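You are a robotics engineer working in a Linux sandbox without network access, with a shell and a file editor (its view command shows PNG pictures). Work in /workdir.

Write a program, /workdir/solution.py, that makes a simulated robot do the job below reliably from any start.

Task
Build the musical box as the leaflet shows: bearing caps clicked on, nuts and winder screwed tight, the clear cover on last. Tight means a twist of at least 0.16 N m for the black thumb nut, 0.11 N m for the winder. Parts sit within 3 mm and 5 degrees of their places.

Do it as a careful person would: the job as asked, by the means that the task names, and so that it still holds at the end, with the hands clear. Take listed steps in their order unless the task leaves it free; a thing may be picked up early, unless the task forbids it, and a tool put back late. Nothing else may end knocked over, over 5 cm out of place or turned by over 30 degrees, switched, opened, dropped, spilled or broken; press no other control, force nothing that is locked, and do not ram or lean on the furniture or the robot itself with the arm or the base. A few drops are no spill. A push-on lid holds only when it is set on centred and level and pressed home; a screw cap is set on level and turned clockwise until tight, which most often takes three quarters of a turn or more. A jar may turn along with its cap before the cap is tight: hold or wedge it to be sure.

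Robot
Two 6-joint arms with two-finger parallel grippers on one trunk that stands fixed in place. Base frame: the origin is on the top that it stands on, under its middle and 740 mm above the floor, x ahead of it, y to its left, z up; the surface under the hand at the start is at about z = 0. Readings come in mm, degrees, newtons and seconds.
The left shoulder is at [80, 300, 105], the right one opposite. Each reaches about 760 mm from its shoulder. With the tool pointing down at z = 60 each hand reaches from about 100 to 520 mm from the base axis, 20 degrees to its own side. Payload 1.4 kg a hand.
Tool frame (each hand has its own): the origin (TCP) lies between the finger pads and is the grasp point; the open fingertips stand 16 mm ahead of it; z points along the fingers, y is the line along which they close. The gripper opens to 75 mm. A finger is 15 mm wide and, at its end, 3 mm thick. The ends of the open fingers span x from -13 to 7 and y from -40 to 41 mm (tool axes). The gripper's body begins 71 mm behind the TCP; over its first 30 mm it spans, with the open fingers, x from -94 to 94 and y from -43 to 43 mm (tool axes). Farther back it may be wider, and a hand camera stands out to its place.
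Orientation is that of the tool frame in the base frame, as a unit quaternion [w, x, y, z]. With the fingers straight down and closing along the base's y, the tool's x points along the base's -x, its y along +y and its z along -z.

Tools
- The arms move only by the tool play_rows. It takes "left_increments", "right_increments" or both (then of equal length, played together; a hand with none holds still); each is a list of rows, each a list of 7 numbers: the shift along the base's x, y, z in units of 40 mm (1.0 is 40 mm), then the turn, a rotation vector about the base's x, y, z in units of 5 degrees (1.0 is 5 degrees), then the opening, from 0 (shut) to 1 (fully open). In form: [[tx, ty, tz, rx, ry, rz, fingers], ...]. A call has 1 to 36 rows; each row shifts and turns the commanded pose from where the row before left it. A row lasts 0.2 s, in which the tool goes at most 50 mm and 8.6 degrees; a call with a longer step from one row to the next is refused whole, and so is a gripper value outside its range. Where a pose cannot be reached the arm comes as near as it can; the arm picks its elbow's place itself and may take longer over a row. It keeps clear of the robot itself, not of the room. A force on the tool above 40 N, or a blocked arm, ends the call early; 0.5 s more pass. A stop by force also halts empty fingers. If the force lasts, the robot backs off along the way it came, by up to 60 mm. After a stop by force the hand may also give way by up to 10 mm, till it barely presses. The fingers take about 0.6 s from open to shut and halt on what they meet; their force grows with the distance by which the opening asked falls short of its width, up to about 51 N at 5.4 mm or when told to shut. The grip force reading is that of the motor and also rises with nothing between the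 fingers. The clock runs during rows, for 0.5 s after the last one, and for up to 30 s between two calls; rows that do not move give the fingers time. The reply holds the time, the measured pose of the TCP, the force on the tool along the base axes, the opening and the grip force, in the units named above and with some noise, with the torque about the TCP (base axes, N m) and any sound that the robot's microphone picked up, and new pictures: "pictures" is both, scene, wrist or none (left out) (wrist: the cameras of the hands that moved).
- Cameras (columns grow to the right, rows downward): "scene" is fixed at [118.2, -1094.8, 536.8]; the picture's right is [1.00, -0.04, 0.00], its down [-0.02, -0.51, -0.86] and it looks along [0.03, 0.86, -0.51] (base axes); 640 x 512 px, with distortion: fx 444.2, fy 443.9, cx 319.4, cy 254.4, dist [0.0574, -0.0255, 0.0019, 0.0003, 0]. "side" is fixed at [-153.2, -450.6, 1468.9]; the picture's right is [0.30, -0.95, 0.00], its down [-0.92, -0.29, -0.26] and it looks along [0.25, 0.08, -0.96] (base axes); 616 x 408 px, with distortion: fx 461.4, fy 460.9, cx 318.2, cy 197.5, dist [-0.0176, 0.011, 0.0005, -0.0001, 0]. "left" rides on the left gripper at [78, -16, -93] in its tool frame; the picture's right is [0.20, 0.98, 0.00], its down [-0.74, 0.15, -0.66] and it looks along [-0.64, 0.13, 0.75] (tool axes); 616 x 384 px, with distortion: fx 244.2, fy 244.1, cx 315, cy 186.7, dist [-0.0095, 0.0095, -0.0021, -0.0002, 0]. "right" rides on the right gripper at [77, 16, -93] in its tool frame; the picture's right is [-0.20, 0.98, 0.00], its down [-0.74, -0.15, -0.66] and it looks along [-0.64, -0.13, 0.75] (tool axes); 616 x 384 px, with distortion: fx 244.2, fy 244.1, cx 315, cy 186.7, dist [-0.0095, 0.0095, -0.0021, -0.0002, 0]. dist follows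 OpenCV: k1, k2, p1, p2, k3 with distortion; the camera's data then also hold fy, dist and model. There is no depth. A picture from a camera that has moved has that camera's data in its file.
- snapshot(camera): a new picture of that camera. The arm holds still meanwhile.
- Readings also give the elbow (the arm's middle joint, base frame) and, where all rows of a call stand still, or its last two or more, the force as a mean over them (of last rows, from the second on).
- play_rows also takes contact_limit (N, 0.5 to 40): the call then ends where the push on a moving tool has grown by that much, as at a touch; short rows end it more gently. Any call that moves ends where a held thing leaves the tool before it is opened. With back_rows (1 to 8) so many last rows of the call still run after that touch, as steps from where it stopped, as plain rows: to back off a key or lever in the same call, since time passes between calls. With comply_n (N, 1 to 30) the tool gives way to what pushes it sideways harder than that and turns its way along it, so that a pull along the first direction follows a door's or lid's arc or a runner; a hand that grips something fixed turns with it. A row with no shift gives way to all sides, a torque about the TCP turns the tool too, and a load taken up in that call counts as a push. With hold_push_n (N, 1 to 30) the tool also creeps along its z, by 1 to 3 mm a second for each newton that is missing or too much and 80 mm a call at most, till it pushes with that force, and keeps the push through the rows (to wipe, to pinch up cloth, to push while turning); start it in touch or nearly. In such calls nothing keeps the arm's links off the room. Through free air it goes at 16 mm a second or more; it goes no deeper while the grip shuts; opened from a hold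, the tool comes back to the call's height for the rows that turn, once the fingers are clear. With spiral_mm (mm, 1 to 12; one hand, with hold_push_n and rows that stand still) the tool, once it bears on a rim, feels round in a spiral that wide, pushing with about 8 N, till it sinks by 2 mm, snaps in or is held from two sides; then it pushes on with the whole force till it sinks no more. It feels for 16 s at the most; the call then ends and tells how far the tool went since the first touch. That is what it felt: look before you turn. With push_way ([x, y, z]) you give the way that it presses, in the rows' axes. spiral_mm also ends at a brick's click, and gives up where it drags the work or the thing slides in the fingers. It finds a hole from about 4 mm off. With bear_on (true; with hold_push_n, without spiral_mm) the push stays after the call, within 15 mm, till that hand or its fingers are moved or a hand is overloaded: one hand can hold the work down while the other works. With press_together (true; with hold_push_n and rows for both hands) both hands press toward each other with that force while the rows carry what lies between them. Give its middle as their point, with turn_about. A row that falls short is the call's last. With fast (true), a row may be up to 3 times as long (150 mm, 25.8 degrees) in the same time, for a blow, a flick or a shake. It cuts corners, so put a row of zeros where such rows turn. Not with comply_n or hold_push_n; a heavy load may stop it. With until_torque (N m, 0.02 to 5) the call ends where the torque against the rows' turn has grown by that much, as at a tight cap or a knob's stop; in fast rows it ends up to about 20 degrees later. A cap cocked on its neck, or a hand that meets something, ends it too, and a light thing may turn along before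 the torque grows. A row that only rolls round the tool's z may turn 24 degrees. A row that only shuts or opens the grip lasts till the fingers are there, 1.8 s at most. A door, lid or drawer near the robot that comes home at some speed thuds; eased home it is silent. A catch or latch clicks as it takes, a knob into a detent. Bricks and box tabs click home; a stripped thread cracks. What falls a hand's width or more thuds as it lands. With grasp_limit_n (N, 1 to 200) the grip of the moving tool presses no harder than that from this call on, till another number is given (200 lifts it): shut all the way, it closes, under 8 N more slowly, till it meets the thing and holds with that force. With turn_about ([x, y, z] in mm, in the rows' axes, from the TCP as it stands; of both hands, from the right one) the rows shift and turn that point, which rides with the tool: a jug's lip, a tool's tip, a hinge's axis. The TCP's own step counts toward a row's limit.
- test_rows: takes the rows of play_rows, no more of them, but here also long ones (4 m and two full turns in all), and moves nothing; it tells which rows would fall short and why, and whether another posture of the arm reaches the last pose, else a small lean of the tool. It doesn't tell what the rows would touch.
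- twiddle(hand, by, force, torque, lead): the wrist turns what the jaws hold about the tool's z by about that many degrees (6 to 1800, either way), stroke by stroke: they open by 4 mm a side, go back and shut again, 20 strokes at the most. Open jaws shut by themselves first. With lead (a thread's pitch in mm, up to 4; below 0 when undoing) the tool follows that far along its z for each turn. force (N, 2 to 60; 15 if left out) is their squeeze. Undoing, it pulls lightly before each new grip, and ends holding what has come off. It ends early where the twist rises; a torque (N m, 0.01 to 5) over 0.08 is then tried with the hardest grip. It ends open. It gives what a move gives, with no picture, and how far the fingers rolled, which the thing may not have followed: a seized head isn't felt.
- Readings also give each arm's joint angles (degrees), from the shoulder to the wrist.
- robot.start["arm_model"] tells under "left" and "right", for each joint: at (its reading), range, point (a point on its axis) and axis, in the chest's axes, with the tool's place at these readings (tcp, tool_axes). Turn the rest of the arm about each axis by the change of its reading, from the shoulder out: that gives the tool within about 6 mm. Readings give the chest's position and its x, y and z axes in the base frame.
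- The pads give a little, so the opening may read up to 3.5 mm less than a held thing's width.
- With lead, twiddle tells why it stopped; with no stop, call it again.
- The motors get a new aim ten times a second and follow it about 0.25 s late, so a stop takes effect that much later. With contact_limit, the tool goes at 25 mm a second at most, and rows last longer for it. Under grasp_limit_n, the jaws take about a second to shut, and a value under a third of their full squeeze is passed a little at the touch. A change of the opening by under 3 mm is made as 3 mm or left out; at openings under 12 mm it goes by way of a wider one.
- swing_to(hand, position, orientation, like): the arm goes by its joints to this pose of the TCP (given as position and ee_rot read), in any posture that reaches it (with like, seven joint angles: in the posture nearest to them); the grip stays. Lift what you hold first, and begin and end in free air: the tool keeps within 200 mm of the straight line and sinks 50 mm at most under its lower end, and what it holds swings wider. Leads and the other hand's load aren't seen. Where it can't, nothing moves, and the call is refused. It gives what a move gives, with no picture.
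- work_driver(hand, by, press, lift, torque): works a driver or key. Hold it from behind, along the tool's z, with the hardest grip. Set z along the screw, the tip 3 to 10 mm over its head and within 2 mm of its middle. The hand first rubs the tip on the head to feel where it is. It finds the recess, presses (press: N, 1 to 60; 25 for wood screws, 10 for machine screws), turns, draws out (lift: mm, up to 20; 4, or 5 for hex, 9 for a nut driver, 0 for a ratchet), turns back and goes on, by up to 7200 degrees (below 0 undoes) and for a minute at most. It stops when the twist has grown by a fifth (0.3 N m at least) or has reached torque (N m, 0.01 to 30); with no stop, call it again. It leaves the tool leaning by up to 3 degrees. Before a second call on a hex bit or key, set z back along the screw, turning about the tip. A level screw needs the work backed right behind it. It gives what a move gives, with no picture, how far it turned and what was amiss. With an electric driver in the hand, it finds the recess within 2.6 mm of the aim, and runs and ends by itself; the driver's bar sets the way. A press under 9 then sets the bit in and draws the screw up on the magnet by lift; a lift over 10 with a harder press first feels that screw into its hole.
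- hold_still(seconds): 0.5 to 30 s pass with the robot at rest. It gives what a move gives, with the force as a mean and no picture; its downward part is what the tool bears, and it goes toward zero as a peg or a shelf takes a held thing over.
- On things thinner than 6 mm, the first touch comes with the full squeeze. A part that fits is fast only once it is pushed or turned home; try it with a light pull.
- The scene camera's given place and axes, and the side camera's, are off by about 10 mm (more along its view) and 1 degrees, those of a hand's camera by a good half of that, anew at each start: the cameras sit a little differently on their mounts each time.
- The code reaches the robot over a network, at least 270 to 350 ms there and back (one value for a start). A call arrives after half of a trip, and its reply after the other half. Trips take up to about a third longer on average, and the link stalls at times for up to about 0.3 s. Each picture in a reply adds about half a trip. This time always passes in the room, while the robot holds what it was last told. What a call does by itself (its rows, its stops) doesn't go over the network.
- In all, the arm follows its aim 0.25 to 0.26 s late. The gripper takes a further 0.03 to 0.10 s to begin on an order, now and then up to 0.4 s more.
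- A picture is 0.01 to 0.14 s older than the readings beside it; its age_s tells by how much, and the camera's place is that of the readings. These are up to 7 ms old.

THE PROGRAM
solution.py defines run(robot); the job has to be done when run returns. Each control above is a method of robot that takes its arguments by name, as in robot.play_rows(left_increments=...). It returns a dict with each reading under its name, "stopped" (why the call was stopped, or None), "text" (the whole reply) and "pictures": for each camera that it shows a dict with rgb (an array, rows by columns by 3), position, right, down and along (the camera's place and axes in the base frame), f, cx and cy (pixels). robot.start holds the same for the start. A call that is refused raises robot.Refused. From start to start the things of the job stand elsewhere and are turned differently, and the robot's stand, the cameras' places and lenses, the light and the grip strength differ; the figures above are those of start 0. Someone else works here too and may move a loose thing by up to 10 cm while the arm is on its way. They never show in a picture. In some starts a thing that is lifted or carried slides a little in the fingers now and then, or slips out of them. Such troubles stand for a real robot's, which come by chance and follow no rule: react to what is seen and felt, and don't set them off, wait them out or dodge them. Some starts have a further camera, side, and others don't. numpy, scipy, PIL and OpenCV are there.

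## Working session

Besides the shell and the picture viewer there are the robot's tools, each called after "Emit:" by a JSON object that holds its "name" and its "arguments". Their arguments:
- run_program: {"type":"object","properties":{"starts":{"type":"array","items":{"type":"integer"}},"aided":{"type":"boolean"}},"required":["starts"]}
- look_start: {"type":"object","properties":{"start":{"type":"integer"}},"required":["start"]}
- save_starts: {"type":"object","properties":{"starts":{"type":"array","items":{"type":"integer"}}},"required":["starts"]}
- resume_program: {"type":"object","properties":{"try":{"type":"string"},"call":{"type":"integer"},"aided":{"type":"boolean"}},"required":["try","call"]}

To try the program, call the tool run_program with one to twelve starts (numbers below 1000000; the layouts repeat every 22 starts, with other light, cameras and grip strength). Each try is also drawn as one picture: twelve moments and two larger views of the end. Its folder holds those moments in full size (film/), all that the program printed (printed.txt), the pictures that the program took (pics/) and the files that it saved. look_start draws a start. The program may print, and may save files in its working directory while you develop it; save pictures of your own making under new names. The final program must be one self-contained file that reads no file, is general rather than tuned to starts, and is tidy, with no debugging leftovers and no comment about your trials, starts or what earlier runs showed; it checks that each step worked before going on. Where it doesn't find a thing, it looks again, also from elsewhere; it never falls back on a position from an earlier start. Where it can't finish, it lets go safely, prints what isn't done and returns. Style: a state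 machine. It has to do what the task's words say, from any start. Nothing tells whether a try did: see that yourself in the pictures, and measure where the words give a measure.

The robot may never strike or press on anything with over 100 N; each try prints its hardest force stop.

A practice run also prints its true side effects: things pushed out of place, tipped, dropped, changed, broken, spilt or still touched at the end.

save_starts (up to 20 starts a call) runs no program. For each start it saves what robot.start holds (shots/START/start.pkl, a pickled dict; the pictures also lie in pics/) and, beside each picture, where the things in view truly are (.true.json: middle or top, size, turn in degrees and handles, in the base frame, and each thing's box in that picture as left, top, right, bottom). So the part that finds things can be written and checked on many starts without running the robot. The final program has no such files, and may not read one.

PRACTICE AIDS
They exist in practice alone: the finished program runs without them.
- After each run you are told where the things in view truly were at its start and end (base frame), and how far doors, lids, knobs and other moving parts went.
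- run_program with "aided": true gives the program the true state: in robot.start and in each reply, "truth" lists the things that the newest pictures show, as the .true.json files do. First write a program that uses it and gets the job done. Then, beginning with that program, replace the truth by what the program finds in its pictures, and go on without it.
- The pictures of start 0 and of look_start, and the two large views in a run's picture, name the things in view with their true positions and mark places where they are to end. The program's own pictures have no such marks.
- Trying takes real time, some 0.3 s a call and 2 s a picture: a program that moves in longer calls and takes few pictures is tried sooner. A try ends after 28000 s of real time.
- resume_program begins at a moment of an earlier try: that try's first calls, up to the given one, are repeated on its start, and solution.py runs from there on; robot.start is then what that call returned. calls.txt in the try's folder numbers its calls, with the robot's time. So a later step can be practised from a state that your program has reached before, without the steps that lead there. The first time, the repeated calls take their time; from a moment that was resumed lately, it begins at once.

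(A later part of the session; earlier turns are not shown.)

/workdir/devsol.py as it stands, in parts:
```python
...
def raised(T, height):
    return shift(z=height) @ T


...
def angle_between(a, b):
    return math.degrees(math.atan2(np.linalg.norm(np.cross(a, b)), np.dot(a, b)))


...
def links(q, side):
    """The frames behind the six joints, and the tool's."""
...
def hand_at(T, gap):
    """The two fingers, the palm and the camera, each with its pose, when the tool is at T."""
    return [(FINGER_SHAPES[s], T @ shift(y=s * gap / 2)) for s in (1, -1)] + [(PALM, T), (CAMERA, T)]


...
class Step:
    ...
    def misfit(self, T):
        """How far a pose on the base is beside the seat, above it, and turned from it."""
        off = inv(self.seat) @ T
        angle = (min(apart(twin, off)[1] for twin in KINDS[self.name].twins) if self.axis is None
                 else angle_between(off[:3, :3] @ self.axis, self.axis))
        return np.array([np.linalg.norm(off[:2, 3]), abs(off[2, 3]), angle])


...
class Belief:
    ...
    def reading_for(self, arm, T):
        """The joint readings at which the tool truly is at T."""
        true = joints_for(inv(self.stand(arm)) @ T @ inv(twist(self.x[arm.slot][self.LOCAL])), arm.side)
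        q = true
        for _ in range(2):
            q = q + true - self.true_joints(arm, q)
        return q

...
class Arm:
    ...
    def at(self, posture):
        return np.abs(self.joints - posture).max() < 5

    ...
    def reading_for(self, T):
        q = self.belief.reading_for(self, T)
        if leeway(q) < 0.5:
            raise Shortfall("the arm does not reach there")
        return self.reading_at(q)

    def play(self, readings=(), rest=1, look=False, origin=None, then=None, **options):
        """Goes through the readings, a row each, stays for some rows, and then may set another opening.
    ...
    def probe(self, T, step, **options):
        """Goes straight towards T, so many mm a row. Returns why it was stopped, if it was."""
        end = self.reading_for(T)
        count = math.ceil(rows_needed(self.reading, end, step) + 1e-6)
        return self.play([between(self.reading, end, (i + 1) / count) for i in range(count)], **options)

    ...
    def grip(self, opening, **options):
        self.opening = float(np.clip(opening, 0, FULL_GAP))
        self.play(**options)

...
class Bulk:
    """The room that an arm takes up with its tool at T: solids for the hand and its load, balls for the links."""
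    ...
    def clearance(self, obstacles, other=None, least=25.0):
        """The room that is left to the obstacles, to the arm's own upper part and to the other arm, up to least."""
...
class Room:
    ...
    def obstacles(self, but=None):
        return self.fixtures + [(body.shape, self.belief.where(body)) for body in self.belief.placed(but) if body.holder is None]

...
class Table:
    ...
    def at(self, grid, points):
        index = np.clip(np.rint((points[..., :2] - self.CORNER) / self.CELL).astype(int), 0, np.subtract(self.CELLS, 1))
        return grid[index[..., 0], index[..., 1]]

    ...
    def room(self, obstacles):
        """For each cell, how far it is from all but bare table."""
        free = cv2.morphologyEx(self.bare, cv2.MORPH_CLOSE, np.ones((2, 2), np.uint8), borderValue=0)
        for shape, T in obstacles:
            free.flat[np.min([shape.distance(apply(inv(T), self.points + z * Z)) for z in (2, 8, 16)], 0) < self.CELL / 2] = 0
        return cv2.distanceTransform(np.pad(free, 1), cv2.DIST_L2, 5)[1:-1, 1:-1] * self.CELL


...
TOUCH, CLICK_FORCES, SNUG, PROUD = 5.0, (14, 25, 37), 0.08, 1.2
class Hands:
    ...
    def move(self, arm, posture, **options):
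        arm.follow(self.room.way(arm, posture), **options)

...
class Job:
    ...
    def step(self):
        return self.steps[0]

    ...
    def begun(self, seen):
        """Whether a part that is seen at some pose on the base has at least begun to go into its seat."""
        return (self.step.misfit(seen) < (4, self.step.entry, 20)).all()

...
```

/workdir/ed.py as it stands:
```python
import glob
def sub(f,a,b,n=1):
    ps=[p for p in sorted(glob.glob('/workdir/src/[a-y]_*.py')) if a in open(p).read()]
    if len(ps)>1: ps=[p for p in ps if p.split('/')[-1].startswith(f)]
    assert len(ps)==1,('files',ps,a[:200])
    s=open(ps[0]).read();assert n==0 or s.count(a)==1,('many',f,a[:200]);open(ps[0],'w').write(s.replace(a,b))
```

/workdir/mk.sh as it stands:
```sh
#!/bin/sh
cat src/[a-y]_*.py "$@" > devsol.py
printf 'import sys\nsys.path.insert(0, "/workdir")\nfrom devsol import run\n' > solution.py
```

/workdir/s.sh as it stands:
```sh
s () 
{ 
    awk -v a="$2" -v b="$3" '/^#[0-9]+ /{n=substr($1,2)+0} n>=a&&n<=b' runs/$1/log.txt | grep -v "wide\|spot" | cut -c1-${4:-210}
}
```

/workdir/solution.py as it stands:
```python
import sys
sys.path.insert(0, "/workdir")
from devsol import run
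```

```bash
cd /workdir; cat src/k_job.py
```

```text
# ---------------------------------------------------------------- the job

SWEEPS = {"right": [polar(azimuth, 140, 170) for azimuth in (-100, -50, 0, 50, 100)] + [polar(azimuth, 330, 135) for azimuth in (70, 40, 5, -35)],
          "left": [polar(azimuth, 190, 170) for azimuth in (45, 85)]}
LARGE, MOST_SETBACKS = ("cover", "comb", "bar", "cylinder", "barrel"), 14
TOLERANCE = np.array([3.0, 3.0, 5.0])

State = enum.Enum("State", "SURVEY CALIBRATE FIND_BASE NEXT_STEP LOCATE SEARCH PLAN GRASP SLIDE HAND_OVER SET_DOWN INSERT SCREW PRESS "
                           "VERIFY RECOVER FINISH DONE")


def close_up(body):
    """The place before the tool at which a body shows large and whole."""
    return 25, 35 + min(body.shape.radius, 70)


class Progress:
    """How one step of the leaflet has gone so far."""

    def __init__(self):
        self.setbacks = self.searches = self.detours = self.fumbles = self.refusals = self.presses = self.faults = 0
        self.fastened, self.suspect, self.trouble = False, False, None


class Job:
    """The state machine. Each state is a method that returns the next state; a setback leads to RECOVER."""

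    def __init__(self, robot):
        self.belief = belief = Belief()
        self.arms = [Arm(name, robot, belief) for name in ("right", "left")]
        self.eyes = Eyes(belief)
        self.room = Room(belief, self.arms, self.eyes.table)
        self.hands = Hands(belief, self.eyes, self.room)
        belief.base = belief.add("base", BASE)
        self.leaflet, self.comb_rest, self.cylinder_rest = (belief.add(name, LOOKS[name].shape) for name in ("leaflet", "comb rest", "cylinder rest"))
        self.parts = [belief.add(step.name, KINDS[step.name].shape) for step in STEPS]
        self.steps, self.progress, self.calibrated = list(STEPS), Progress(), False
        self.part = self.leg = self.arm = None

    def run(self, state=State.SURVEY):
        while state is not State.DONE:
            try:
                state = getattr(self, state.name.lower())()
            except Exception as trouble:
                self.progress.trouble, state = trouble, State.RECOVER
                self.progress.setbacks += 1

    @property
    def step(self):
        return self.steps[0]

    # ---- looking round

    def sweep(self, arm, shifted=0):
        """Pictures of the table from an arm's side; each further sweep takes them from other places."""
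        self.hands.park(self.room.other(arm))
        pictures, arm.opening = [], 0.0
        for posture in SWEEPS[arm.name]:
            self.hands.move(arm, posture + np.array([-9 * (shifted % 3), 0, 0, 0, 0, 20 * (-1) ** shifted]) * (shifted > 0), look=True)
            pictures.append(self.eyes.look(arm))
        return pictures

    def among_parts(self, places):
        """Which of some places are those where the kit's parts may lie."""
        base = self.belief.base.T
        free = np.min([shape.distance(apply(inv(T), places + 5 * Z)) for shape, T in self.room.trunk], 0) > 5
        return free & self.eyes.table.holds(places) & (places[:, 1] < base[1, 3] + 130) & (places[:, 0] < base[0, 3] + 250)

    def find_parts(self, pictures):
        """Looks for the large things first, as they hide the small ones."""
        self.eyes.find([part for part in self.parts if part.name in LARGE], pictures, self.among_parts)
        comb, cylinder = (next(part.T for part in self.parts if part.name == name) for name in ("comb", "cylinder"))
        for rest, T, offset in ((self.comb_rest, comb, 20), (self.cylinder_rest, cylinder, 0)):
            if rest.T is None and T is not None:
                self.eyes.try_at(rest, flat(*apply(T, (offset, 0, 0))[:2], 0, bearing(T[:, 0])), pictures)
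        self.eyes.find([self.comb_rest, self.cylinder_rest], pictures, self.among_parts)
        self.eyes.find(self.parts, pictures, self.among_parts)

    def survey(self):
        belief, eyes = self.belief, self.eyes
        for arm in self.arms:
            if arm.gap > FULL_GAP - 2:
                belief.see_fingers(arm.picture())
        pictures = [picture for arm in self.arms[::-1] for picture in self.sweep(arm, self.progress.setbacks)]
        eyes.find([belief.base], pictures, lambda places: places[:, 0] > -60)
        if belief.base.T is None:
            raise Setback("the base is not to be seen")
        for picture in pictures:
            eyes.table.note(picture)
        eyes.find([self.leaflet], pictures, lambda places: places[:, 0] > belief.base.T[0, 3] + 200)
        self.find_parts(pictures)
        if self.leaflet.T is None:
            edge = max(apply(body.T, body.shape.corners)[:, 0].max() for body in belief.placed())
            belief.put(self.leaflet, shift(edge + 15, belief.base.T[1, 3] - 200), ON_TABLE)
        self.leaflet.shape = LEAFLET_WALL
        self.room.fixtures.append((NEIGHBOURS, shift(*belief.base.T[:2, 3])))
        return State.CALIBRATE

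    def calibrate(self):
        """Each arm looks at the base with its wrist turned in several ways, which tells how far off its readings are."""
        for arm in self.arms:
            seen = 0
            for y, roll in ((-45, -70), (45, -20), (-45, 30), (45, 75), (0, -45), (0, 50)):
                point = apply(self.belief.base.T, (-10, y * arm.side, 40))
                T = self.room.viewpoint(arm, point, (-20, 100), roll, body=self.belief.base) if seen < 4 else None
                if T is not None:
                    self.hands.aim = (arm, T)
                    picture = self.hands.travel(arm, T)
                    seen += self.eyes.see_base(picture)
                    self.eyes.find([part for part in self.parts if part.name == "cover"], [picture], self.among_parts)
        self.calibrated = True
        return State.NEXT_STEP

    def find_base(self):
        """Looks for the base, which does not show where it was."""
        base, was = self.belief.base, self.belief.base.T
        pictures = [picture for arm in self.arms if arm.load is None for picture in self.sweep(arm, self.progress.setbacks)]
        self.belief.lose(base)
        self.eyes.find([base], pictures, lambda places: np.linalg.norm(places - base.last, axis=1) < 160)
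        if base.T is None:
            self.belief.put(base, was, ON_TABLE)
        self.eyes.misses = 0
        return self.resume()

    # ---- one step of the leaflet

    def next_step(self):
        self.part, self.progress, self.room.margin = None, Progress(), 1.0
        self.room.mishaps.clear()
        return State.LOCATE if self.steps else State.FINISH

    def locate(self):
        """Chooses the part for the step. One that has just been lost is sought first."""
        loose = [part for part in self.parts if part.name == self.step.name and part.seat is None]
        known = [part for part in loose if part.T is not None]
        if self.part is not None and self.part.T is None and self.progress.searches < 2:
            return State.SEARCH
        if self.part not in known or self.progress.setbacks % 4 == 3:
            self.part = next((part for part in known if part is not self.part), (known or loose)[0])
        return State.PLAN if known else State.SEARCH

    def search(self):
        """Looks for the part round the place where it was lost, or else all over the table and then round where it shows."""
        part, progress, seeker = self.part, self.progress, Seeker(self.room, self.part)
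        progress.searches, progress.suspect = progress.searches + 1, False
        if part.last is not None and progress.searches % 2:
            pictures, points = [], seeker.places(part.last[:2] - 220, part.last[:2] + 220, 5)
            for _ in range(2 if progress.searches == 1 else 3):
                self.look_again(part.last * (1, 1, 0), (-10, 125 + min(part.shape.radius, 70)), pictures, 150)
        else:
            pictures = [picture for arm in self.arms for picture in self.sweep(arm, progress.searches)]
            points = seeker.places((-60, -740), (600, 400), 6)
            self.eyes.find(self.parts, pictures, self.among_parts)
            if part.T is not None and part.last is not None:
                self.belief.lose(part)
                return State.SEARCH
        clues, passed = [Clues(self.room, picture, part) for picture in pictures if part.T is None], []
        while part.T is None and len(passed) < 3 and (point := seeker.spot(clues, points, passed)) is not None:
            passed.append(point)
            self.look_closely(seeker, point, clues)
        self.eyes.find([part], pictures, self.among_parts)
        if part.T is None:
            raise Setback("it is not to be found")
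        progress.searches, seen = 0, inv(self.belief.base.T) @ part.T
        if self.begun(seen):
            self.belief.seat(part, seen)
            return self.judge(seen)
        return State.PLAN

    def look_again(self, point, place, pictures, reach):
        """Adds a picture of a point to some others, and measures the things within some reach of it. Tells if it could."""
        picture = self.hands.look_at(point, place, self.part, pictures)
        if picture is not None:
            self.eyes.see_around(picture, point, reach, self.part)
            pictures.append(picture)
        return picture is not None

    def look_closely(self, seeker, point, clues):
        """Looks at a likely point from three sides, and enters the part if it is there."""
        pictures, close = [], []
        while len(pictures) < 3 and self.look_again(point, close_up(self.part), pictures, 40 + seeker.outer):
            close.append(Clues(self.room, pictures[-1], self.part))
            point = seeker.spot(clues + close, voxels(point - 25, point + 25, 2).reshape(-1, 3))
            if point is None:
                return
        seeker.enter(close if len(close) > 1 else clues + close, point)

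    def plan(self):
        part, holder, room = self.part, self.part.holder, self.room
        if holder is None:
            self.leg = first_pick(room, part, self.step) if self.progress.fumbles < 4 else None
            return State.SLIDE if self.leg is None else State.GRASP
        if self.progress.refusals > 1:
            self.progress.refusals, self.progress.suspect = 0, True
            self.leg = way_down(room, part)
            return State.SET_DOWN
        self.leg = next(iter(Route(room, part, self.step).legs), None)
        if self.leg is not None:
            return State.INSERT if self.leg.last else State.SET_DOWN
        if holder.grasp not in KINDS[part.name].grips:
            self.leg = meeting(room, holder, part, Grip(inv(part.T), holder.grasp.width))
            if self.leg is not None:
                return State.HAND_OVER
        self.leg, room.margin = way_down(room, part), max(0.0, room.margin - 0.5)
        return State.SET_DOWN

    def grasp(self):
        self.progress.fumbles, self.progress.refusals = self.progress.fumbles + 1, 0
        self.hands.take(self.part, self.leg)
        self.progress.fumbles = 0
        return State.PLAN

    def slide(self):
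        """Gets a part out of a spot where no hand can take it. At first it is only looked at again, and less room is asked for."""
        self.room.margin, self.progress.fumbles = max(0.0, self.room.margin - 0.5), 0
        way = shove(self.room, self.part) if self.room.margin == 0 else None
        if way is not None:
            self.hands.slide(self.part, *way)
        self.belief.lose(self.part)
        raise Setback("no hand can pick it up")

    def hand_over(self):
        self.hands.hand_over(self.part, self.leg)
        return State.PLAN

    def set_down(self):
        """A part that has twice failed to go in may not be held as is believed, so it is looked at afresh."""
        self.hands.set_down(self.part, self.leg)
        if self.progress.suspect:
            self.belief.lose(self.part)
            return State.SEARCH
        self.progress.detours += 1
        if self.progress.detours > 4:
            raise Setback("no hand can take it to its place")
        return State.PLAN

    def insert(self):
        self.arm, self.progress.presses = self.part.holder, 0
        self.arm.clicks, self.progress.refusals = 0, self.progress.refusals + 1
        self.hands.insert(self.part, self.step, self.leg)
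        self.progress.fastened = self.step.clicks and self.arm.clicks > 0
        self.hands.lift(self.arm)
        return State.SCREW if self.step.thread else State.PRESS if self.step.catches else State.VERIFY

    def screw(self):
        self.arm = self.hands.screw(self.part, self.step)
        self.progress.fastened = True
        self.hands.lift(self.arm)
        return State.VERIFY

    def press(self):
        self.progress.presses += 1
        self.arm = self.hands.press(self.part, self.step)
        self.progress.fastened |= self.step.clicks and self.arm.clicks > 0
        self.hands.lift(self.arm)
        return State.VERIFY

    def verify(self):
        """Looks, if need be from several sides, where the part sits."""
        part, views = self.part, []
        seen = self.eyes.inspect(self.eyes.look(self.arm or self.arms[0]), part, views)
        while len(views) < 4 and (seen is None or (self.step.misfit(seen) / TOLERANCE).max() > 0.35 + 0.1 * len(views)):
            picture = self.hands.look_at(apply(self.belief.where(part), part.shape.centre), close_up(part), part, [view[0] for view in views])
            if picture is None:
                break
            seen = self.eyes.inspect(picture, part, views)
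        if seen is None and not self.progress.fastened:
            self.belief.lose(part)
            raise Setback("it is not to be seen in its place")
        return self.judge(part.seat if seen is None else seen)

    def begun(self, seen):
        """Whether a part that is seen at some pose on the base has at least begun to go into its seat."""
        return (self.step.misfit(seen) < (4, self.step.entry, 20)).all()

    def judge(self, seen):
        """Ends the step if the part, seen at some pose on the base, sits well and is fast. Else tells what to do about it."""
        part, step, progress = self.part, self.step, self.progress
        presses = KINDS[part.name].presses and progress.presses < 3
        proud = step.clicks or step.catches and step.misfit(seen)[1] > PROUD
        fast = progress.fastened or not (step.thread or proud and presses)
        well = (step.misfit(seen) / TOLERANCE).max() < min(1.0, (0.6 if presses else 0.8) + 0.1 * progress.faults)
        if fast and well or progress.fastened and progress.faults > 1:
            self.belief.seat(part, step.seat @ turn(2, bearing(seen[:, 0]) - bearing(step.seat[:, 0]) if step.axis is Z else 0))
            self.belief.merge(part)
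            self.steps.pop(0)
            return State.NEXT_STEP
        progress.faults += 1
        if progress.fastened and not (step.thread or presses):
            return State.VERIFY
        if progress.fastened or self.begun(seen) and (step.thread or presses):
            self.belief.seat(part, seen)
            return State.SCREW if step.thread else State.PRESS
        self.belief.put(part, self.belief.base.T @ seen, ON_BASE / 4)
        raise Setback("it does not sit in its place")

    # ---- when something goes wrong, and at the end

    def recover(self):
        if self.hands.aim is not None:
            self.room.mishaps += [self.hands.aim] * getattr(self.progress.trouble, "blame", 1)
        self.hands.aim, self.progress.detours = None, 0
        if self.progress.setbacks > MOST_SETBACKS:
            return State.FINISH
        for arm in self.arms:
            self.hands.back_off(arm)
        return State.FIND_BASE if self.eyes.misses > MOST_MISSES else self.resume()

    def resume(self):
        """The state with which the work goes on."""
        if not self.calibrated:
            return State.SURVEY if self.leaflet.shape is LEAFLET else State.CALIBRATE
        if self.part is not None and self.part.seat is not None:
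            return State.VERIFY
        return State.PLAN if self.part is not None and self.part.holder else State.LOCATE

    def finish(self):
        """Puts down what a hand still holds, takes both hands away and tells how things stand."""
        for arm in self.arms:
            for action in (self.hands.back_off, self.unload, self.unload, self.hands.park):
                try:
                    action(arm)
                except Exception as trouble:
                    print(f"While the {arm.name} arm got clear: {trouble}.")
        if self.steps:
            print(f"Not done: {', '.join(step.name for step in self.steps)}. Stopped at the {self.step.name}: {self.progress.trouble}.")
        else:
            print("The musical box is built.")
        return State.DONE

    def unload(self, arm):
        if arm.load is not None:
            self.hands.set_down(arm.load, way_down(self.room, arm.load))


def run(robot):
    Job(robot).run()
```

```bash
cd /workdir; cat src/f_arm.py; sed -n 1,217p src/c_models.py
```

```text
# ---------------------------------------------------------------- the arms

ROW_MM, ROW_DEGREES, MOST_ROWS = 45.0, 8.0, 36


class Setback(Exception):
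    """Something did not go as planned. blame is how much that speaks against trying it in the same way again."""

    blame = 1


class Slip(Setback):
    """A part has left the fingers."""

    blame = 0


class Shortfall(Setback):
    """An arm does not get as far as it should."""

    blame = 3


def rows_needed(a, b, mm=ROW_MM):
    distance, angle = apart(a, b)
    return max(distance / mm, angle / ROW_DEGREES)


def rows_along(way, opening):
    return [np.r_[(b[:3, 3] - a[:3, 3]) / 40, spin_of(b[:3, :3] @ a[:3, :3].T) / 5, opening / FULL_GAP].round(6).tolist()
            for a, b in zip(way, way[1:])]


def between(a, b, share):
    return pose(spin(share * spin_of(b[:3, :3] @ a[:3, :3].T)) @ a[:3, :3], a[:3, 3] + share * (b[:3, 3] - a[:3, 3]))


class Arm:
    """One arm. Poses given to it are true ones; the belief turns them into readings.

    load is the body that it holds, grasp the grip with which it took that; clicks counts those heard during its moves;
    came_by is the last corner of its latest way."""

    def __init__(self, name, robot, belief):
        self.name, self.robot, self.belief = name, robot, belief
        self.side = 1 if name == "right" else -1
        self.slot, self.foot = belief.allot(belief.ARM_SPREAD), mirrored(shift(*COLUMN[:2]), self.side)
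        self.load, self.grasp, self.opening, self.clicks, self.believed_at = None, None, FULL_GAP, 0, np.zeros(6)
        self.note(robot.start)
        camera = robot.start["pictures"][name]
        u, _, vt = np.linalg.svd(np.array([camera["right"], camera["down"], camera["along"]], float).T)
        self.mount, self.came_by = inv(self.reading) @ pose(u @ vt, camera["position"]), self.joints

    def note(self, reply):
        w, x, y, z = reply[self.name + "_ee_rot"]
        self.reading = pose(Rotation.from_quat([x, y, z, w]).as_matrix(), reply[self.name + "_position"])
        self.joints = joints_for(self.reading, self.side)
        if np.isnan(self.joints).any():
            self.joints = np.array(reply[self.name + "_joint angles"])[[0, 1, 3, 4, 5, 6]]
        self.gap, self.reply = reply[self.name + "_finger_gap"], reply
        self.belief.travel(self, self.joints)

    @property
    def tool(self):
        return self.belief.tool(self, self.joints)

    def at(self, posture):
        return np.abs(self.joints - posture).max() < 5

    def holds(self, width):
        return max(1.5, width - 5.5) < self.gap < width + 4.5

    def reading_at(self, q):
        return links(q, self.side)[-1]

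    def reading_for(self, T):
        q = self.belief.reading_for(self, T)
        if leeway(q) < 0.5:
            raise Shortfall("the arm does not reach there")
        return self.reading_at(q)

    def play(self, readings=(), rest=1, look=False, origin=None, then=None, **options):
        """Goes through the readings, a row each, stays for some rows, and then may set another opening.

        The rows count from the origin, or else from where the tool is. Returns why it was stopped, if it was."""
        way = [self.reading if origin is None else origin, *readings]
        rows = rows_along(way + way[-1:] * rest, self.opening) + ([] if then is None else rows_along(way[-1:] * 2, then))
        while rows:
            count = math.ceil(len(rows) / math.ceil(len(rows) / MOST_ROWS))
            if look and count == len(rows):
                options["pictures"] = "wrist"
            try:
                self.note(self.robot.play_rows(**{self.name + "_increments": rows[:count]}, **options))
            except self.robot.Refused as refusal:
                raise Setback(f"a move was refused: {refusal}") from refusal
            rows = rows[count:]
            self.clicks += bool(re.search("heard:.*(snap|click)", self.reply["text"]))
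            if self.load is not None and ("left the tool" in (self.reply["stopped"] or "") or self.gap < 1.5):
                self.belief.lose(self.load)
                self.load = None
                raise Slip("it slipped out of the fingers")
            if self.reply["stopped"]:
                return self.reply["stopped"]
            if "out of reach" in self.reply["text"] and (rows or max(apart(self.reading, way[-1])) > 2.5):
                raise Shortfall("the arm fell short")
        self.opening = self.opening if then is None else then
        return None

    def readings_through(self, postures):
        """A reading for each row of a way that goes from posture to posture by the joints."""
        corners = [self.joints, *postures]
        fine = np.vstack([np.linspace(a, b, 20, endpoint=False) for a, b in zip(corners, corners[1:])] + corners[-1:])
        poses = [self.reading_at(q) for q in fine]
        gone = np.cumsum([0] + [rows_needed(a, b) for a, b in zip(poses, poses[1:])])
        marks = np.linspace(0, gone[-1], math.ceil(gone[-1] + 1e-6) + 1)[1:]
        return [self.reading_at([np.interp(mark, gone, joint) for joint in fine.T]) for mark in marks]

    def follow(self, postures, **options):
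        self.came_by = [self.joints, *postures][-2]
        if self.play(self.readings_through(postures), **options):
            raise Setback("the arm was stopped on its way")

    def rehearse(self, readings):
        """What the robot says of a way, which it tries in thought."""
        way = [self.reading, *readings[::-math.ceil(len(readings) / MOST_ROWS)][::-1]]
        try:
            return self.robot.test_rows(**{self.name + "_increments": rows_along(way, self.opening)})["text"]
        except self.robot.Refused:
            return ""

    def probe(self, T, step, **options):
        """Goes straight towards T, so many mm a row. Returns why it was stopped, if it was."""
        end = self.reading_for(T)
        count = math.ceil(rows_needed(self.reading, end, step) + 1e-6)
        return self.play([between(self.reading, end, (i + 1) / count) for i in range(count)], **options)

    def glide(self, T, step=15.0, **options):
        if self.probe(T, step, **options):
            raise Setback("the arm was stopped on its way")

    def jiggle(self, across, along):
        """Pushes down and rubs to and fro along the base, drifting across it, so that what the fingers bear on slips off any ledge."""
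        phases = np.linspace(0, 2 * math.pi, MOST_ROWS + 1)[1:]
        offsets = [self.belief.base.T[:3, :2] @ (across * math.sin(phase), along * math.sin(3 * phase)) for phase in phases]
        self.play([shift(*offset) @ self.reading for offset in offsets], rest=0, hold_push_n=5, push_way=[0, 0, -1])

    def grip(self, opening, **options):
        self.opening = float(np.clip(opening, 0, FULL_GAP))
        self.play(**options)

    def picture(self):
        """The picture that came with the last reply, or else a new one."""
        if self.name not in (self.reply.get("pictures") or {}):
            self.play(look=True)
        return Picture(self.reply["pictures"][self.name], self)


# ---------------------------------------------------------------- the gripper

FINGER = {"a": (7.2, -0.5, 13.6), "b": (7.3, 2.5, 14.7), "c": (-4.4, 0.1, 14.9), "d": (-17.2, 0.1, 0.8), "e": (-47.6, 2.2, -32.8),
          "f": (6.7, 3.3, -55.0), "g": (7.3, 7.15, -12.4), "h": (7.1, 22.85, -49.8)}
FINGER_END = np.array([FINGER[k] for k in "abcdg"] + [(-4.4, 2.4, 14.9), (-17.2, 2.6, 0.8), (7.1, 0.6, -12.4), (-28, 0.9, -11.5),
                                                      (5.5, 0, 16.7), (5.5, 2.5, 16.7), (-3, 0, 16.7), (-3, 2.4, 16.7)])
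FINGER_ROOT = np.array([FINGER[k] for k in "efgh"] + [(7.1, 0.6, -12.4), (-28, 0.9, -11.5), (-28, 3, -11.5), (-50, 14, -50),
                                                      (8, 25, -62), (8, 3, -62), (-70, 3, -62), (-70, 18, -62)])
FINGER_SHAPES = {s: Shape([("", FINGER_END * (1, s, 1)), ("", FINGER_ROOT * (1, s, 1))], step=5) for s in (1, -1)}
PALM = Shape([("", np.vstack([box(-94, -60, -45, 45, -100, -47), box(-60, 17, -48, 48, -100, -61)]))], step=8)
CAMERA = Shape([("", prism([(17, -75), (17, -133), (76, -133), (101, -100), (93, -80)], -40, 40))], step=8)
PAD, FULL_GAP, FINGER_ROOM = np.array([1.0, 0.0, 10.0]), 75.0, 7.0


def fingertips(gap):
    return np.vstack([FINGER_END * (1, s, 1) + (0, s * gap / 2, 0) for s in (1, -1)])


def hand_at(T, gap):
    """The two fingers, the palm and the camera, each with its pose, when the tool is at T."""
    return [(FINGER_SHAPES[s], T @ shift(y=s * gap / 2)) for s in (1, -1)] + [(PALM, T), (CAMERA, T)]


def way_out(T):
    """The steepest direction in which open fingers at T can leave what lies between them."""
    return unit(Z - T[:3, 1] * T[2, 1])


class FingerLines:
    """The fingers' outlines as their camera sees them when they are wide open."""

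    def __init__(self, gap):
        rows = []
        for s in (1, -1):
            for line in ("ab", "ac", "cd", "de", "bg", "gh"):
                a, b = (np.array(FINGER[k]) * (1, s, 1) + (0, s * gap / 2, 0) for k in line)
                length = np.linalg.norm(b - a)
                outward = (1, 0, 1) if line == "ab" else (0, s if line[0] in "bg" else -s, 0)
                count = max(3, int(length / 1.2))
                rows += [np.r_[a + (b - a) * (i + 0.8) / (count + 0.6), (b - a) / length, outward] for i in range(count)]
        rows = np.array(rows)
        self.points, self.tangents, self.normals = rows[:, :3], rows[:, 3:6], (rows[:, 6:], rows[:, 6:])
        self.weights, self.owner, self.colours = np.ones(len(rows)), np.zeros(len(rows), int), np.array([""])
        self.centre, self.radius = np.zeros(3), -10.0

    def edges_from(self, eye):
        return np.arange(len(self.points)), np.ones(len(self.points), bool)


# ---------------------------------------------------------------- the kit

def pin(radius, z0, z1, place, point):
    return "", lathe([(radius, z0), (radius, z1 - 1.5 * point), (radius - point, z1)], *place)


def axle(radius, x0, x1):
    return rod(radius, x0, x1)[:, [2, 0, 1]]


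PLATE_TOP, BLOCK_TOP, STUD_TOP, ARBOR_TOP, POST_TOP, SLOT = 33.9, 52.3, 73.0, 65.1, 64.0, 55.3
STUDS, POSTS = [(-36.25, 27.12), (-36.25, -37.27)], [(22.2, 61.93), (22.2, -68.09)]
ARBOR, BRAKE_PIN, WHEEL_PIN = (-24.25, 90.5), (-22.16, -92.75), (21.26, -92.8)

BASE = Shape([("walnut", slab(75, 130, 2.4, 21.6)),
              ("brass", np.vstack([slab(61.5, 117, 21.6, 29.5), slab(58.5, 114, 21.6, PLATE_TOP)])),
              ("", box(-48.4, -22.3, -55.2, 45.1, PLATE_TOP, BLOCK_TOP)),
              *[pin(2.5, BLOCK_TOP, STUD_TOP, stud, 1.2) for stud in STUDS], pin(3, PLATE_TOP, ARBOR_TOP, ARBOR, 1.2),
              ("", rod(5.1, PLATE_TOP, 35.9, *BRAKE_PIN)), pin(1.5, 35.9, 63.4, BRAKE_PIN, 0.8), pin(1.5, PLATE_TOP, 55.2, WHEEL_PIN, 0.8),
              *[("", box(x - 8.6, x + 8.6, y - 4, y + 4, PLATE_TOP, SLOT)) for x, y in POSTS],
              *[("", prism([(x + s * u, z) for u, z in ((3.5, SLOT), (8.6, SLOT), (8.6, POST_TOP), (6.85, POST_TOP), (3.5, 60.4))], y - 4, y + 4))
                for x, y in POSTS for s in (1, -1)]])
CYLINDER = Shape([("brass", axle(13.9, -53.9, 49.4)), ("black", axle(17.1, 52.6, 58.7)), ("", axle(4.2, -60, -53.9)),
                  ("steel", axle(2.55, -69.8, -60)), ("steel", axle(2.55, 49.4, 69.8))])
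CAP = Shape([("steel", slab(13.5, 5, 12.1, 17.7)), ("steel", box(9.4, 13.5, -5, 5, 0, 12.1)), ("steel", box(-13.5, -9.4, -5, 5, 0, 12.1)),
             ("steel", rod(2.85, 17.7, 21.2))], step=1)
COMB = Shape([("steel", box(-26.8, -3.4, -50, 50, 0, 6)), ("steel", box(-3.4, 27.5, -49.4, 49.4, 4.4, 5.9))],
             [(-15, y, 6, 3.0) for y in (32.1, -32.1)])
BAR = Shape([("copper", slab(8.7, 46, 0, 4))], [(0, y, 4, 3.15) for y in (32.1, -32.1)])
NUT = Shape([("black", rod(6, 0, 4.2)), ("black", rod(11.7, 4.2, 12.8))], [(0, 0, 12.8, 2.6)], step=1)
BARREL = Shape([("", rod(20.7, 0, 3)), ("blue", rod(18.25, 3, 20.7))], [(0, 0, 20.7, 3.35)])
WING = [(0, 15), (7.8, 15), (15.3, 18.9), (15.8, 25.1), (13, 28.8), (9, 28.7), (0, 25.9)]
WINDER = Shape([("steel", rod(5.8, 0, 15))] + [("steel", prism([(s * x, z) for x, z in WING], -1.5, 1.5)) for s in (1, -1)], step=1)
BRAKE = Shape([("brass", rod(7.5, 0, 2.7)), ("brass", rod(4.5, 2.7, 24)), ("red", slab(15.8, 1.15, 11.3, 23.8))], [(0, 0, 24, 1.6)], step=1)
WHEEL = Shape([("white", rod(16.3, 0, 3.2)), ("white", rod(5.8, 3.2, 18))], [(0, 0, 18, 2.0)], step=1)
COVER = Shape([*[("wire", box(61.7 * s, 65.3 * s, -120, 120, z, z + 2)) for s in (1, -1) for z in (0, 77.5)],
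               *[("wire", box(-65.3, 65.3, 116.4 * s, 120 * s, z, z + 2)) for s in (1, -1) for z in (0, 77.5)],
               *[("wire", box(62 * s, 65.3 * s, 116.7 * t, 120 * t, 0, 79.5)) for s in (1, -1) for t in (1, -1)],
               ("", rod(7.5, 79.5, 88.6)), ("white", rod(11.3, 88.6, 99))], step=3, glass=slab(65, 120, 0, 79.5))
COMB_REST = Shape([("pine", slab(50.3, 45, 0, 3)), *[("pine", box(-50.3, 50.3, 14 * s, 22 * s, 3, 14)) for s in (1, -1)]], step=3)
CYLINDER_REST = Shape([("pine", slab(50.5, 22.6, 0, 3)),
                       *[("pine", box(35.7 * s, 45 * s, 12.6 * t, 20.5 * t, 3, 12.5)) for s in (1, -1) for t in (1, -1)]], step=3)
LEAFLET, LEAFLET_WALL = (Shape([("steel", prism([(0, 0), (4, 0), (160, 263), (156, 265)], -half, half))], step=8,
                               glass=prism([(0, 0), (193, 0), (156, 265)], -half, half)) for half in (210, 520))


def pinch(yaw, pitch, floor, x=0.0, y=0.0):
    """The tool with its pads over (x, y) and the lowest corner of its fingers at the height floor."""
    R = facing(yaw, pitch)
    return pose(R, (x - R[0] @ PAD, y - R[1] @ PAD, floor - (FINGER_END @ R[2]).min()))


class Grip:
    """A way to hold a part: the tool in the part's frame; fitting tells if the part may be set in its place like this.

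    width is what the fingers close on, span what they have to pass on their way down."""

    def __init__(self, tool, width, cost=0.0, fitting=True, span=None):
        self.tool, self.width, self.cost, self.fitting, self.span = tool, width, cost, fitting, span or width

    @property
    def opening(self):
        return min(FULL_GAP, self.span + 2 * FINGER_ROOM)


class Kind:
    """A kind of part. twins are the turns that leave it looking the same, rests the ways in which it may be put on the table,
    each with the leans about its x at which it may be let go, and falls the other ways in which it may come to lie.

    grips suit its rests; pinches (middle, direction, width) are all the places where two fingers can hold it;
    presses are poses in which the fingertips bear on it."""

    def __init__(self, shape, twins, rests, falls, grips, pinches, presses=()):
        self.shape, self.twins, self.rests, self.grips, self.pinches, self.presses = shape, np.array(twins), rests, grips, pinches, presses
        self.lies = [rest for rest, _ in rests] + [raised(T, -lowest(T, shape.corners)[2]) for T in falls]
        for grip in grips:
            near = apply(inv(grip.tool), shape.probes)
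            near = near[(np.abs(near[:, 0]) < 12) & (near[:, 2] < 28)]
            grip.span = max(grip.width, 2 * np.abs(near[:, 1]).max()) if shape is not COVER else grip.width


def upright_grips(width, floor, yaws, pitches, fitting, place=(0, 0), cost=0.0):
    return [Grip(pinch(yaw, pitch, floor, *place), width, cost + abs(pitch) / 15, abs(pitch) <= fitting) for yaw in yaws for pitch in pitches]


def lying_cap_grips():
    """Across the whole cap, or else along one of its legs."""
    across = [Grip(inv(CAP_LYING) @ pinch(yaw, pitch, 1.5, 0, 1), 27, abs(pitch) / 20, False)
              for yaw in (90, -90) for pitch in (0, 15, 28, 44, -15, -28)]
    return across + [Grip(inv(CAP_LYING) @ turn(2, yaw) @ pinch(0, pitch, 1.5, -12.5 if pitch > 0 else 12.5, 1.65 * side), 17.7, 8, False)
                     for yaw, side in ((0, 1), (180, -1)) for pitch in (0, 20, 30, 40, -15, -28)]


def all_round(height, width):
    return [((0, 0, height), about(2, yaw)[:, 1], width) for yaw in range(0, 180, 15)]


ROUND, HALF, OVER = [turn(2, a) for a in range(0, 360, 15)], [turn(2, 0), turn(2, 180)], turn(0, 180)
STANDING, LEANS = [(np.eye(4), [0])], (0, 10, 20, 30, 40, -12, -25)
CAP_LYING = shift(z=5) @ turn(0, 90) @ shift(z=-10.5)
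WINDER_LYING = shift(z=5.8) @ turn(0, 106) @ shift(z=-14.5)
KINDS = {
    "cylinder": Kind(CYLINDER, [turn(0, a) for a in range(0, 360, 10)], [(shift(z=15.2) @ turn(1, -1.7), [0])], [],
                     upright_grips(28, -10, (0, 180), (0, 10, 20, -12), 20), [((x, 0, 0), Y, 28) for x in (0, -30, 28)]),
    "cap": Kind(CAP, HALF, [(np.eye(4), [0, -8, 8, -16, 16]), (CAP_LYING, [0])], [turn(1, 90), turn(1, 162)],
                upright_grips(27, 7, (90,), (0, 15), 15, (0, 2.5)) + upright_grips(27, 5, (90,), (28, -15), 0) + lying_cap_grips(),
                [((0, 0, 10), X, 27), ((0, 0, 15), Y, 10), ((11.5, 0, 9), Y, 10), ((12.5, 0, 8.85), Z, 17.7), ((11.45, 0, 2), X, 4.1)],
                upright_grips(0, 17.7, (90,), (0, 10, 20), 0, (0, 3.5))),
    "comb": Kind(COMB, [np.eye(4)], STANDING, [OVER], upright_grips(54.3, 0.4, (90, -90), (0, 8, -8, 18), 8, (0.35, 0)),
                 [((0.35, y, 4.5), X, 54.3) for y in (0, 32, -32)] + [((-19, y, 3), Z, 6) for y in (0, 44, -44)],
                 upright_grips(0, 6, (0, 15, -15, 180), (0, 10, -10), 0, (-25, 0))),
    "bar": Kind(BAR, HALF, STANDING, [turn(1, 90)],
                upright_grips(17.4, -1, (90,), (0, 8, -8, 18), 8) + upright_grips(17.4, 0.3, (90,), (0, 8, -8, 18), 8, cost=1),
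                [((0, y, 2), X, 17.4) for y in (0, 20, 36)] + [((0, y, 2), Z, 4) for y in (0, 22, 41)],
                upright_grips(0, 4, (0, 20, -20), (0, 10, 20), 0)),
    "nut": Kind(NUT, ROUND, STANDING, [turn(0, 90), OVER], upright_grips(22.5, 3.5, (0,), LEANS, 12),
                [((0, 0, 8.5), Y, 22.5), ((0, 0, 6.4), Z, 12.8)]),
    "barrel": Kind(BARREL, ROUND, STANDING, [turn(0, 98), OVER], upright_grips(36, 7, (0,), LEANS, 12),
                   [((0, 0, 13), Y, 36), ((0, 0, 1.5), Y, 41.4), ((8, 0, 10.35), Z, 20.7)]),
    "winder": Kind(WINDER, HALF, STANDING, [WINDER_LYING], upright_grips(31.6, 13, (90,), (0, 15, -15), 15),
                   all_round(7, 11.6) + [((0, 0, 22), X, 31.6)]),
    "brake": Kind(BRAKE, HALF, STANDING, [turn(0, 97), OVER], upright_grips(9, 9, (0,), LEANS, 12),
                  all_round(1.35, 15) + [((0, 0, 13), Y, 9), ((0, 0, 17.5), X, 31.6), ((0, 0, 12), Z, 24)]),
    "wheel": Kind(WHEEL, ROUND, STANDING, [turn(0, 125), OVER], upright_grips(11.6, 5.5, (0,), LEANS, 12),
                  [((0, 0, 12), Y, 11.6), ((0, 0, 1.6), Y, 32.6), ((0, 0, 9), Z, 18)]),
    "cover": Kind(COVER, HALF, STANDING, [], upright_grips(22, 85, range(0, 180, 15), (0, 10, 20, 30), 30), all_round(93, 22)),
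}


class Thread:
    """How a part is screwed on: the pitch, the turn after which it feels the same to the fingers, and the twist to reach."""

    def __init__(self, pitch, period, torque):
        self.pitch, self.period, self.torque = pitch, period, torque


class Step:
    """A step of the leaflet. seat is the part's place on the base; from the height entry on, the base guides it;
    drop is how far above its seat the hand may have to leave it, over the height at which it is brought there.

    axis is the one that the part may turn about in its seat; beside is how far along y from the seat it goes in best, and slant
    how much farther for each mm of height; catches tells that it can hang on the studs a little above its seat."""

    def __init__(self, name, seat, entry, drop=0.0, over=None, axis=None, beside=0.0, slant=0.0, clicks=False, catches=False, thread=None):
        self.name, self.seat, self.entry, self.drop, self.over = name, seat, entry, drop, over or entry + 15
        self.axis, self.beside, self.slant, self.clicks, self.catches, self.thread = axis, beside, slant, clicks, catches, thread
        self.seats = [seat @ turn(2, yaw) for yaw in range(0, 180 if name == "winder" else 1, 10)]

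    def misfit(self, T):
        """How far a pose on the base is beside the seat, above it, and turned from it."""
        off = inv(self.seat) @ T
        angle = (min(apart(twin, off)[1] for twin in KINDS[self.name].twins) if self.axis is None
                 else angle_between(off[:3, :3] @ self.axis, self.axis))
        return np.array([np.linalg.norm(off[:2, 3]), abs(off[2, 3]), angle])


STEPS = [Step("cylinder", flat(22.2, -4.0, 57.9, 90), 10, over=28, axis=X, beside=1.3),
         *[Step("cap", shift(*post, 51.9), 12.1, 3, slant=slant, clicks=True) for post, slant in zip(POSTS, (0.09, 0))],
         Step("comb", shift(-21.5, -5.07, BLOCK_TOP), 20.7, 16, catches=True),
         Step("bar", shift(-36.25, -5.07, 58.3), 14.7, 5, catches=True),
         *[Step("nut", shift(*stud, 62.3), 10.7, 5.7, axis=Z, thread=Thread(0.8, 45, 0.24)) for stud in STUDS],
         Step("barrel", shift(*ARBOR, PLATE_TOP), 31.2, axis=Z),
         Step("winder", shift(*ARBOR, 55), 10.1, 5, axis=Z, thread=Thread(1.0, 180, 0.17)),
         Step("brake", flat(*BRAKE_PIN, 35.9, 90), 27.5, axis=Z),
         Step("wheel", shift(*WHEEL_PIN, PLATE_TOP), 21.3, axis=Z),
         Step("cover", shift(z=21.6), 12.3, over=80)]
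```

```bash
cd /workdir; rm -rf old/src_0530; cp -r src old/src_0530; cat > /tmp/e1.py <<'EOF'
from ed import sub
sub('g', '''    """The room that an arm takes up with its tool at T: solids for the hand and its load, balls for the links."""
''', '''    """The room that an arm takes up with its tool at T: solids for the hand and its load, balls for the links.

    gap is the fingers' opening, or the two between which they move."""
''')
sub('g', '''        self.arm, self.T = arm, T
        self.solids = [(*solid, margin) for solid, margin in zip(hand_at(T, gap), (0, 0, 2, 2))]
''', '''        self.arm, self.T, (first, *others) = arm, T, np.atleast_1d(gap)
        self.solids = [(*solid, margin) for solid, margin in zip(hand_at(T, first), (0, 0, 2, 2))]
        self.solids += [(*finger, 0) for other in others for finger in hand_at(T, other)[:2]]
''')
sub('g', "hovers, [grip.width + 5 for grip in grips])", "hovers, [(grip.width + 5, grip.width) for grip in grips])")
sub('g', "put.costs += np.array([angle_between(a[2, :3], b[2, :3]) / 5 for a, b in self.stations])[:, None, None]",
         "put.costs += np.array([angle_between(a[2, :3], b[2, :3]) ** 2 / 40 for a, b in self.stations])[:, None, None]")
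sub('j', "return Bulk(arm, at(height), arm.gap + 5).clearance(self.room.obstacles(), least=2)",
         "return Bulk(arm, at(height), (arm.gap + 5, arm.gap + 1)).clearance(self.room.obstacles(), least=2)")
sub('j', '''        """Pushes down harder and harder, till there is a click."""
        for force in forces:
            if not arm.clicks:
                arm.probe(raised(arm.tool, -step.drop - 8 - force / 2), 2, contact_limit=force)
''', '''        """Pushes down harder and harder, till there is a click. A push that no stop has ended is taken back."""
        for force in forces:
            deep = raised(arm.tool, -step.drop - 8 - force / 2)
            if not arm.clicks and not arm.probe(deep, 2, contact_limit=force):
                arm.play([arm.reading], origin=arm.reading_for(deep))
''')
sub('k', '''        if progress.fastened or self.begun(seen) and (step.thread or presses):
''', '''        askew = step.clicks and (step.misfit(seen)[:2] > PROUD).all() and progress.faults % 3
        if progress.fastened or self.begun(seen) and (step.thread or presses) and not askew:
''')
EOF
PYTHONPATH=/workdir python /tmp/e1.py && ./mk.sh devhook.py; . ./s.sh; s 035_start62 96 128 200
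```

```text
#96 t198 l n1 [0. 0. 0. 0. 0. 0.]  -> p [193.2, -37.1, 26.2] F [0.9, -0.2, 0.3] M [0.01, 0.0, -0.02] gap 26.0 52.7  
#97 t200 l n3 [ 0.2  0.4 29.9  0.   0.   0. ] pictu=wrist -> p [194.5, -35.8, 54.4] F [-0.3, -0.5, -1.2] M [-0.02, -0.03, 0.01] gap 26.0 52.9  
    meas cap sup 0.70 share 0.62 surp 2.9 [0.68 1.   1.  ] [-0.26 -1.12 -0.58 -5.54  0.68 -0.58]
== PLAN cap  [call 97, setbacks 0, cpu 67, rss 354]
   leg SET_DOWN left * [164.  64.   0.] part at [208.59 -38.28  32.54] cpu 1.5
== SET_DOWN cap  [call 98, setbacks 0, cpu 68, rss 354]
#103 t209 l n21 [ -37.3  108.   -11.6 -108.2   20.2  102.4] pictu=wrist -> p [156.4, 72.4, 43.3] F [0.4, 0.1, 0.5] M [0.02, 0.03, 0.02] gap 26.0 53.0  
    meas cap sup 0.69 share 0.60 surp 2.1 [0.95 1.   0.  ] [-0.   -0.79  0.6  -3.51 -0.06  0.  ]
#104 t211 l n3 [  1.3  -0.8 -16.1   1.9   3.2   0.2]  -> p [157.8, 72.0, 27.4] F [-0.6, 0.9, -0.1] M [0.04, 0.03, 0.02] gap 26.0 52.8  
#105 t213 l n8 [ -0.2  -0.5 -12.1  -0.1  -0.   -0.1] conta=4.0 -> p [159.8, 71.3, 22.6] F [0.4, -0.2, 0.6] M [0.0, -0.03, -0.01] gap 26.0 53.6 STOP row 6 (left hand): the force on the tool changed by 
#106 t214 l n2 [0. 0. 0. 0. 0. 0.]  -> p [158.7, 69.9, 22.6] F [0.5, 0.6, -1.2] M [-0.01, -0.02, 0.0] gap 37.0 0.1  
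#107 t216 l n3 [ 0.2  0.2 29.8  0.   0.   0. ] pictu=wrist -> p [157.2, 70.4, 52.0] F [0.8, 0.7, -1.2] M [0.01, 0.0, -0.05] gap 37.0 0.0  
    meas cap sup 0.67 share 0.83 surp 1.6 [0.83 1.   1.  ] [-0.89  1.94  1.18  0.08 -0.14  3.92]
== PLAN cap  [call 107, setbacks 0, cpu 70, rss 354]
   leg GRASP left 0 last part at [165.13  63.94   0.05] cpu 0.0
== GRASP cap  [call 107, setbacks 0, cpu 70, rss 354]
#112 t221 l n9 [ 9.1 -4.2  5.  21.6 40.9  1.2] pictu=wrist -> p [167.2, 67.5, 59.1] F [0.0, 0.0, 0.5] M [-0.04, 0.0, -0.01] gap 41.2 0.1  
    meas cap sup 0.49 share 0.83 surp 0.7 [0.81 1.   1.  ] [ 1.36  0.62 -0.32  0.15 -0.11  0.02]
    meas base sup 0.62 share 0.41 surp 3.0 [] [-0.99 -0.25 -0.57 -0.37  0.5   0.17]
    meas cylinder rest sup 0.69 share 0.78 surp 1.8 [0.96 0.96 0.62] [-0.91 -0.55  0.4   0.08  0.59  0.74]
#113 t223 l n2 [ -1.1   0.3 -12.9  -0.1   0.5  -0.5] pictu=wrist -> p [166.2, 66.8, 45.9] F [-0.2, -0.1, 0.8] M [0.03, -0.02, 0.03] gap 41.2 0.0  
    meas cap sup 0.47 share 0.84 surp 2.5 [0.67 1.   1.  ] [-0.56 -0.19  0.33  0.02 -0.09 -0.37]
#114 t226 l n5 [ -0.2   0.3 -18.7  -0.1   0.1  -0.2] conta=5.0 -> p [166.5, 67.6, 27.2] F [0.3, 0.2, 1.1] M [0.03, 0.0, -0.01] gap 41.2 0.1  
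#115 t227 l n1 [0. 0. 0. 0. 0. 0.]  -> p [166.4, 67.1, 27.2] F [-0.1, 0.3, 0.1] M [-0.03, 0.05, 0.01] gap 26.3 53.2  
#116 t228 l n3 [ 0.2  0.4 29.9  0.   0.   0. ] pictu=wrist -> p [167.4, 67.2, 54.3] F [0.0, 0.6, -0.1] M [-0.05, 0.01, -0.01] gap 26.3 52.9  
    meas cap sup 0.42 share 0.53 surp 1.5 [0.45 0.98 0.97] [-0.06  0.68  0.24 -1.09 -0.37  0.88]
== PLAN cap  [call 116, setbacks 0, cpu 72, rss 354]
   leg INSERT left * last part at [179.16  59.21  19.92] cpu 0.0
== INSERT cap  [call 116, setbacks 0, cpu 72, rss 354]
#119 t236 l n20 [132.2 145.9  53.3 -30.7  34.  114. ] pictu=wrist -> p [299.0, 214.4, 110.0] F [0.1, 0.5, 0.1] M [0.0, 0.03, -0.01] gap 26.0 52.5  
      off [-0.2   4.12 29.69] tilt 0.4
    meas cap sup 0.72 share 0.40 surp 1.4 [0.35 1.   0.  ] [-0.24  0.91 -2.52  1.21 -0.26  0.12]
    meas base sup 0.48 share 0.50 surp 5.4 [] [ 0.33 -0.02  3.55 -0.64  0.84  0.36]
    meas base sup 0.53 share 0.50 surp 2.2 [] [ 0.26  0.31  4.33 -0.42  1.69  0.31]
#120 t238 l n2 [ 3.9 -0.7  1.7 -1.9  2.2 -0.3] conta=15.0 -> p [302.4, 213.0, 110.5] F [-0.3, -0.3, -1.5] M [0.02, 0.0, 0.03] gap 26.0 52.8  
      off [-0.24  1.61 25.19] tilt 0.2
#121 t239 l n3 [ 0.3 -0.2 -8.   0.1  0.1 -0.3] conta=8.0 pictu=wrist -> p [303.2, 212.5, 103.8] F [-0.3, -0.4, -1.0] M [-0.04, 0.01, 0.02] gap 26.0 52.9  
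      off [ 0.24  1.29 18.5 ] tilt 0.4
    meas cap sup 0.73 share 0.40 surp 0.9 [0.35 1.   0.  ] [-0.22  0.22 -1.57  0.56 -0.06  0.12]
    meas base sup 0.58 share 0.45 surp 4.0 [] [-1.21 -0.77  1.26 -0.22  0.06 -0.06]
#122 t241 l n2 [-1.3 -0.3 -1.4 -0.8 -0.3  0.1] conta=15.0 -> p [302.0, 212.6, 101.9] F [-0.2, -0.1, -0.1] M [0.04, 0.0, -0.03] gap 26.0 53.1  
      off [ 0.16  1.79 14.69] tilt 0.0
#123 t242 l n2 [-0.2 -0.4  0.4  0.  -0.   0.1] conta=15.0 -> p [301.8, 212.1, 102.2] F [1.6, -0.4, -0.1] M [-0.01, -0.03, -0.01] gap 26.0 53.1  
      off [-0.02  1.29 14.99] tilt 0.1
#124 t244 l n5 [-0.  -0.7 -7.9  0.1  0.   0.2] conta=6.0 -> p [301.2, 211.4, 95.4] F [-0.4, 0.0, -0.8] M [0.04, 0.02, -0.03] gap 26.0 53.2  
      off [-0.4   0.74  8.36] tilt 0.1
#125 t246 l n6 [ -0.1  -0.1 -11.3   0.   -0.    0. ] conta=6.0 -> p [298.9, 209.7, 87.3] F [-0.2, 0.1, 0.5] M [-0.02, 0.03, -0.01] gap 26.0 52.9 STOP row 6 (left hand): the force on the tool changed b
      off [-2.96 -1.43  0.56] tilt 1.2
!! SETBACK it does not go in @ insert < insert
== RECOVER cap  [call 125, setbacks 1, cpu 75, rss 354]
#126 t248 l n5 [ 0.2  0.2 29.9 -0.   0.  -0. ]  -> p [300.4, 209.9, 116.4] F [-1.3, -0.9, -0.9] M [-0.01, -0.01, -0.03] gap 26.0 52.7  
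== PLAN cap  [call 126, setbacks 1, cpu 75, rss 354]
   leg INSERT left * last part at [302.45 200.46  81.81] cpu 0.0
== INSERT cap  [call 126, setbacks 1, cpu 75, rss 354]
#128 t250 l n2 [ 0.7  3.1 -2.8  0.8 -0.7 -0.4] pictu=wrist -> p [301.5, 212.7, 114.7] F [-0.3, 0.1, 0.8] M [0.01, -0.01, -0.02] gap 26.0 53.3  
      off [ 0.31  2.2  28.27] tilt 0.2
    meas cap sup 0.72 share 0.40 surp 0.8 [0.37 1.   0.  ] [-0.2   0.04 -1.19  0.08 -0.05  0.06]
    meas base sup 0.50 share 0.46 surp 2.1 [] [ 1.19 -0.06  0.27  0.16  0.1   0.07]
```

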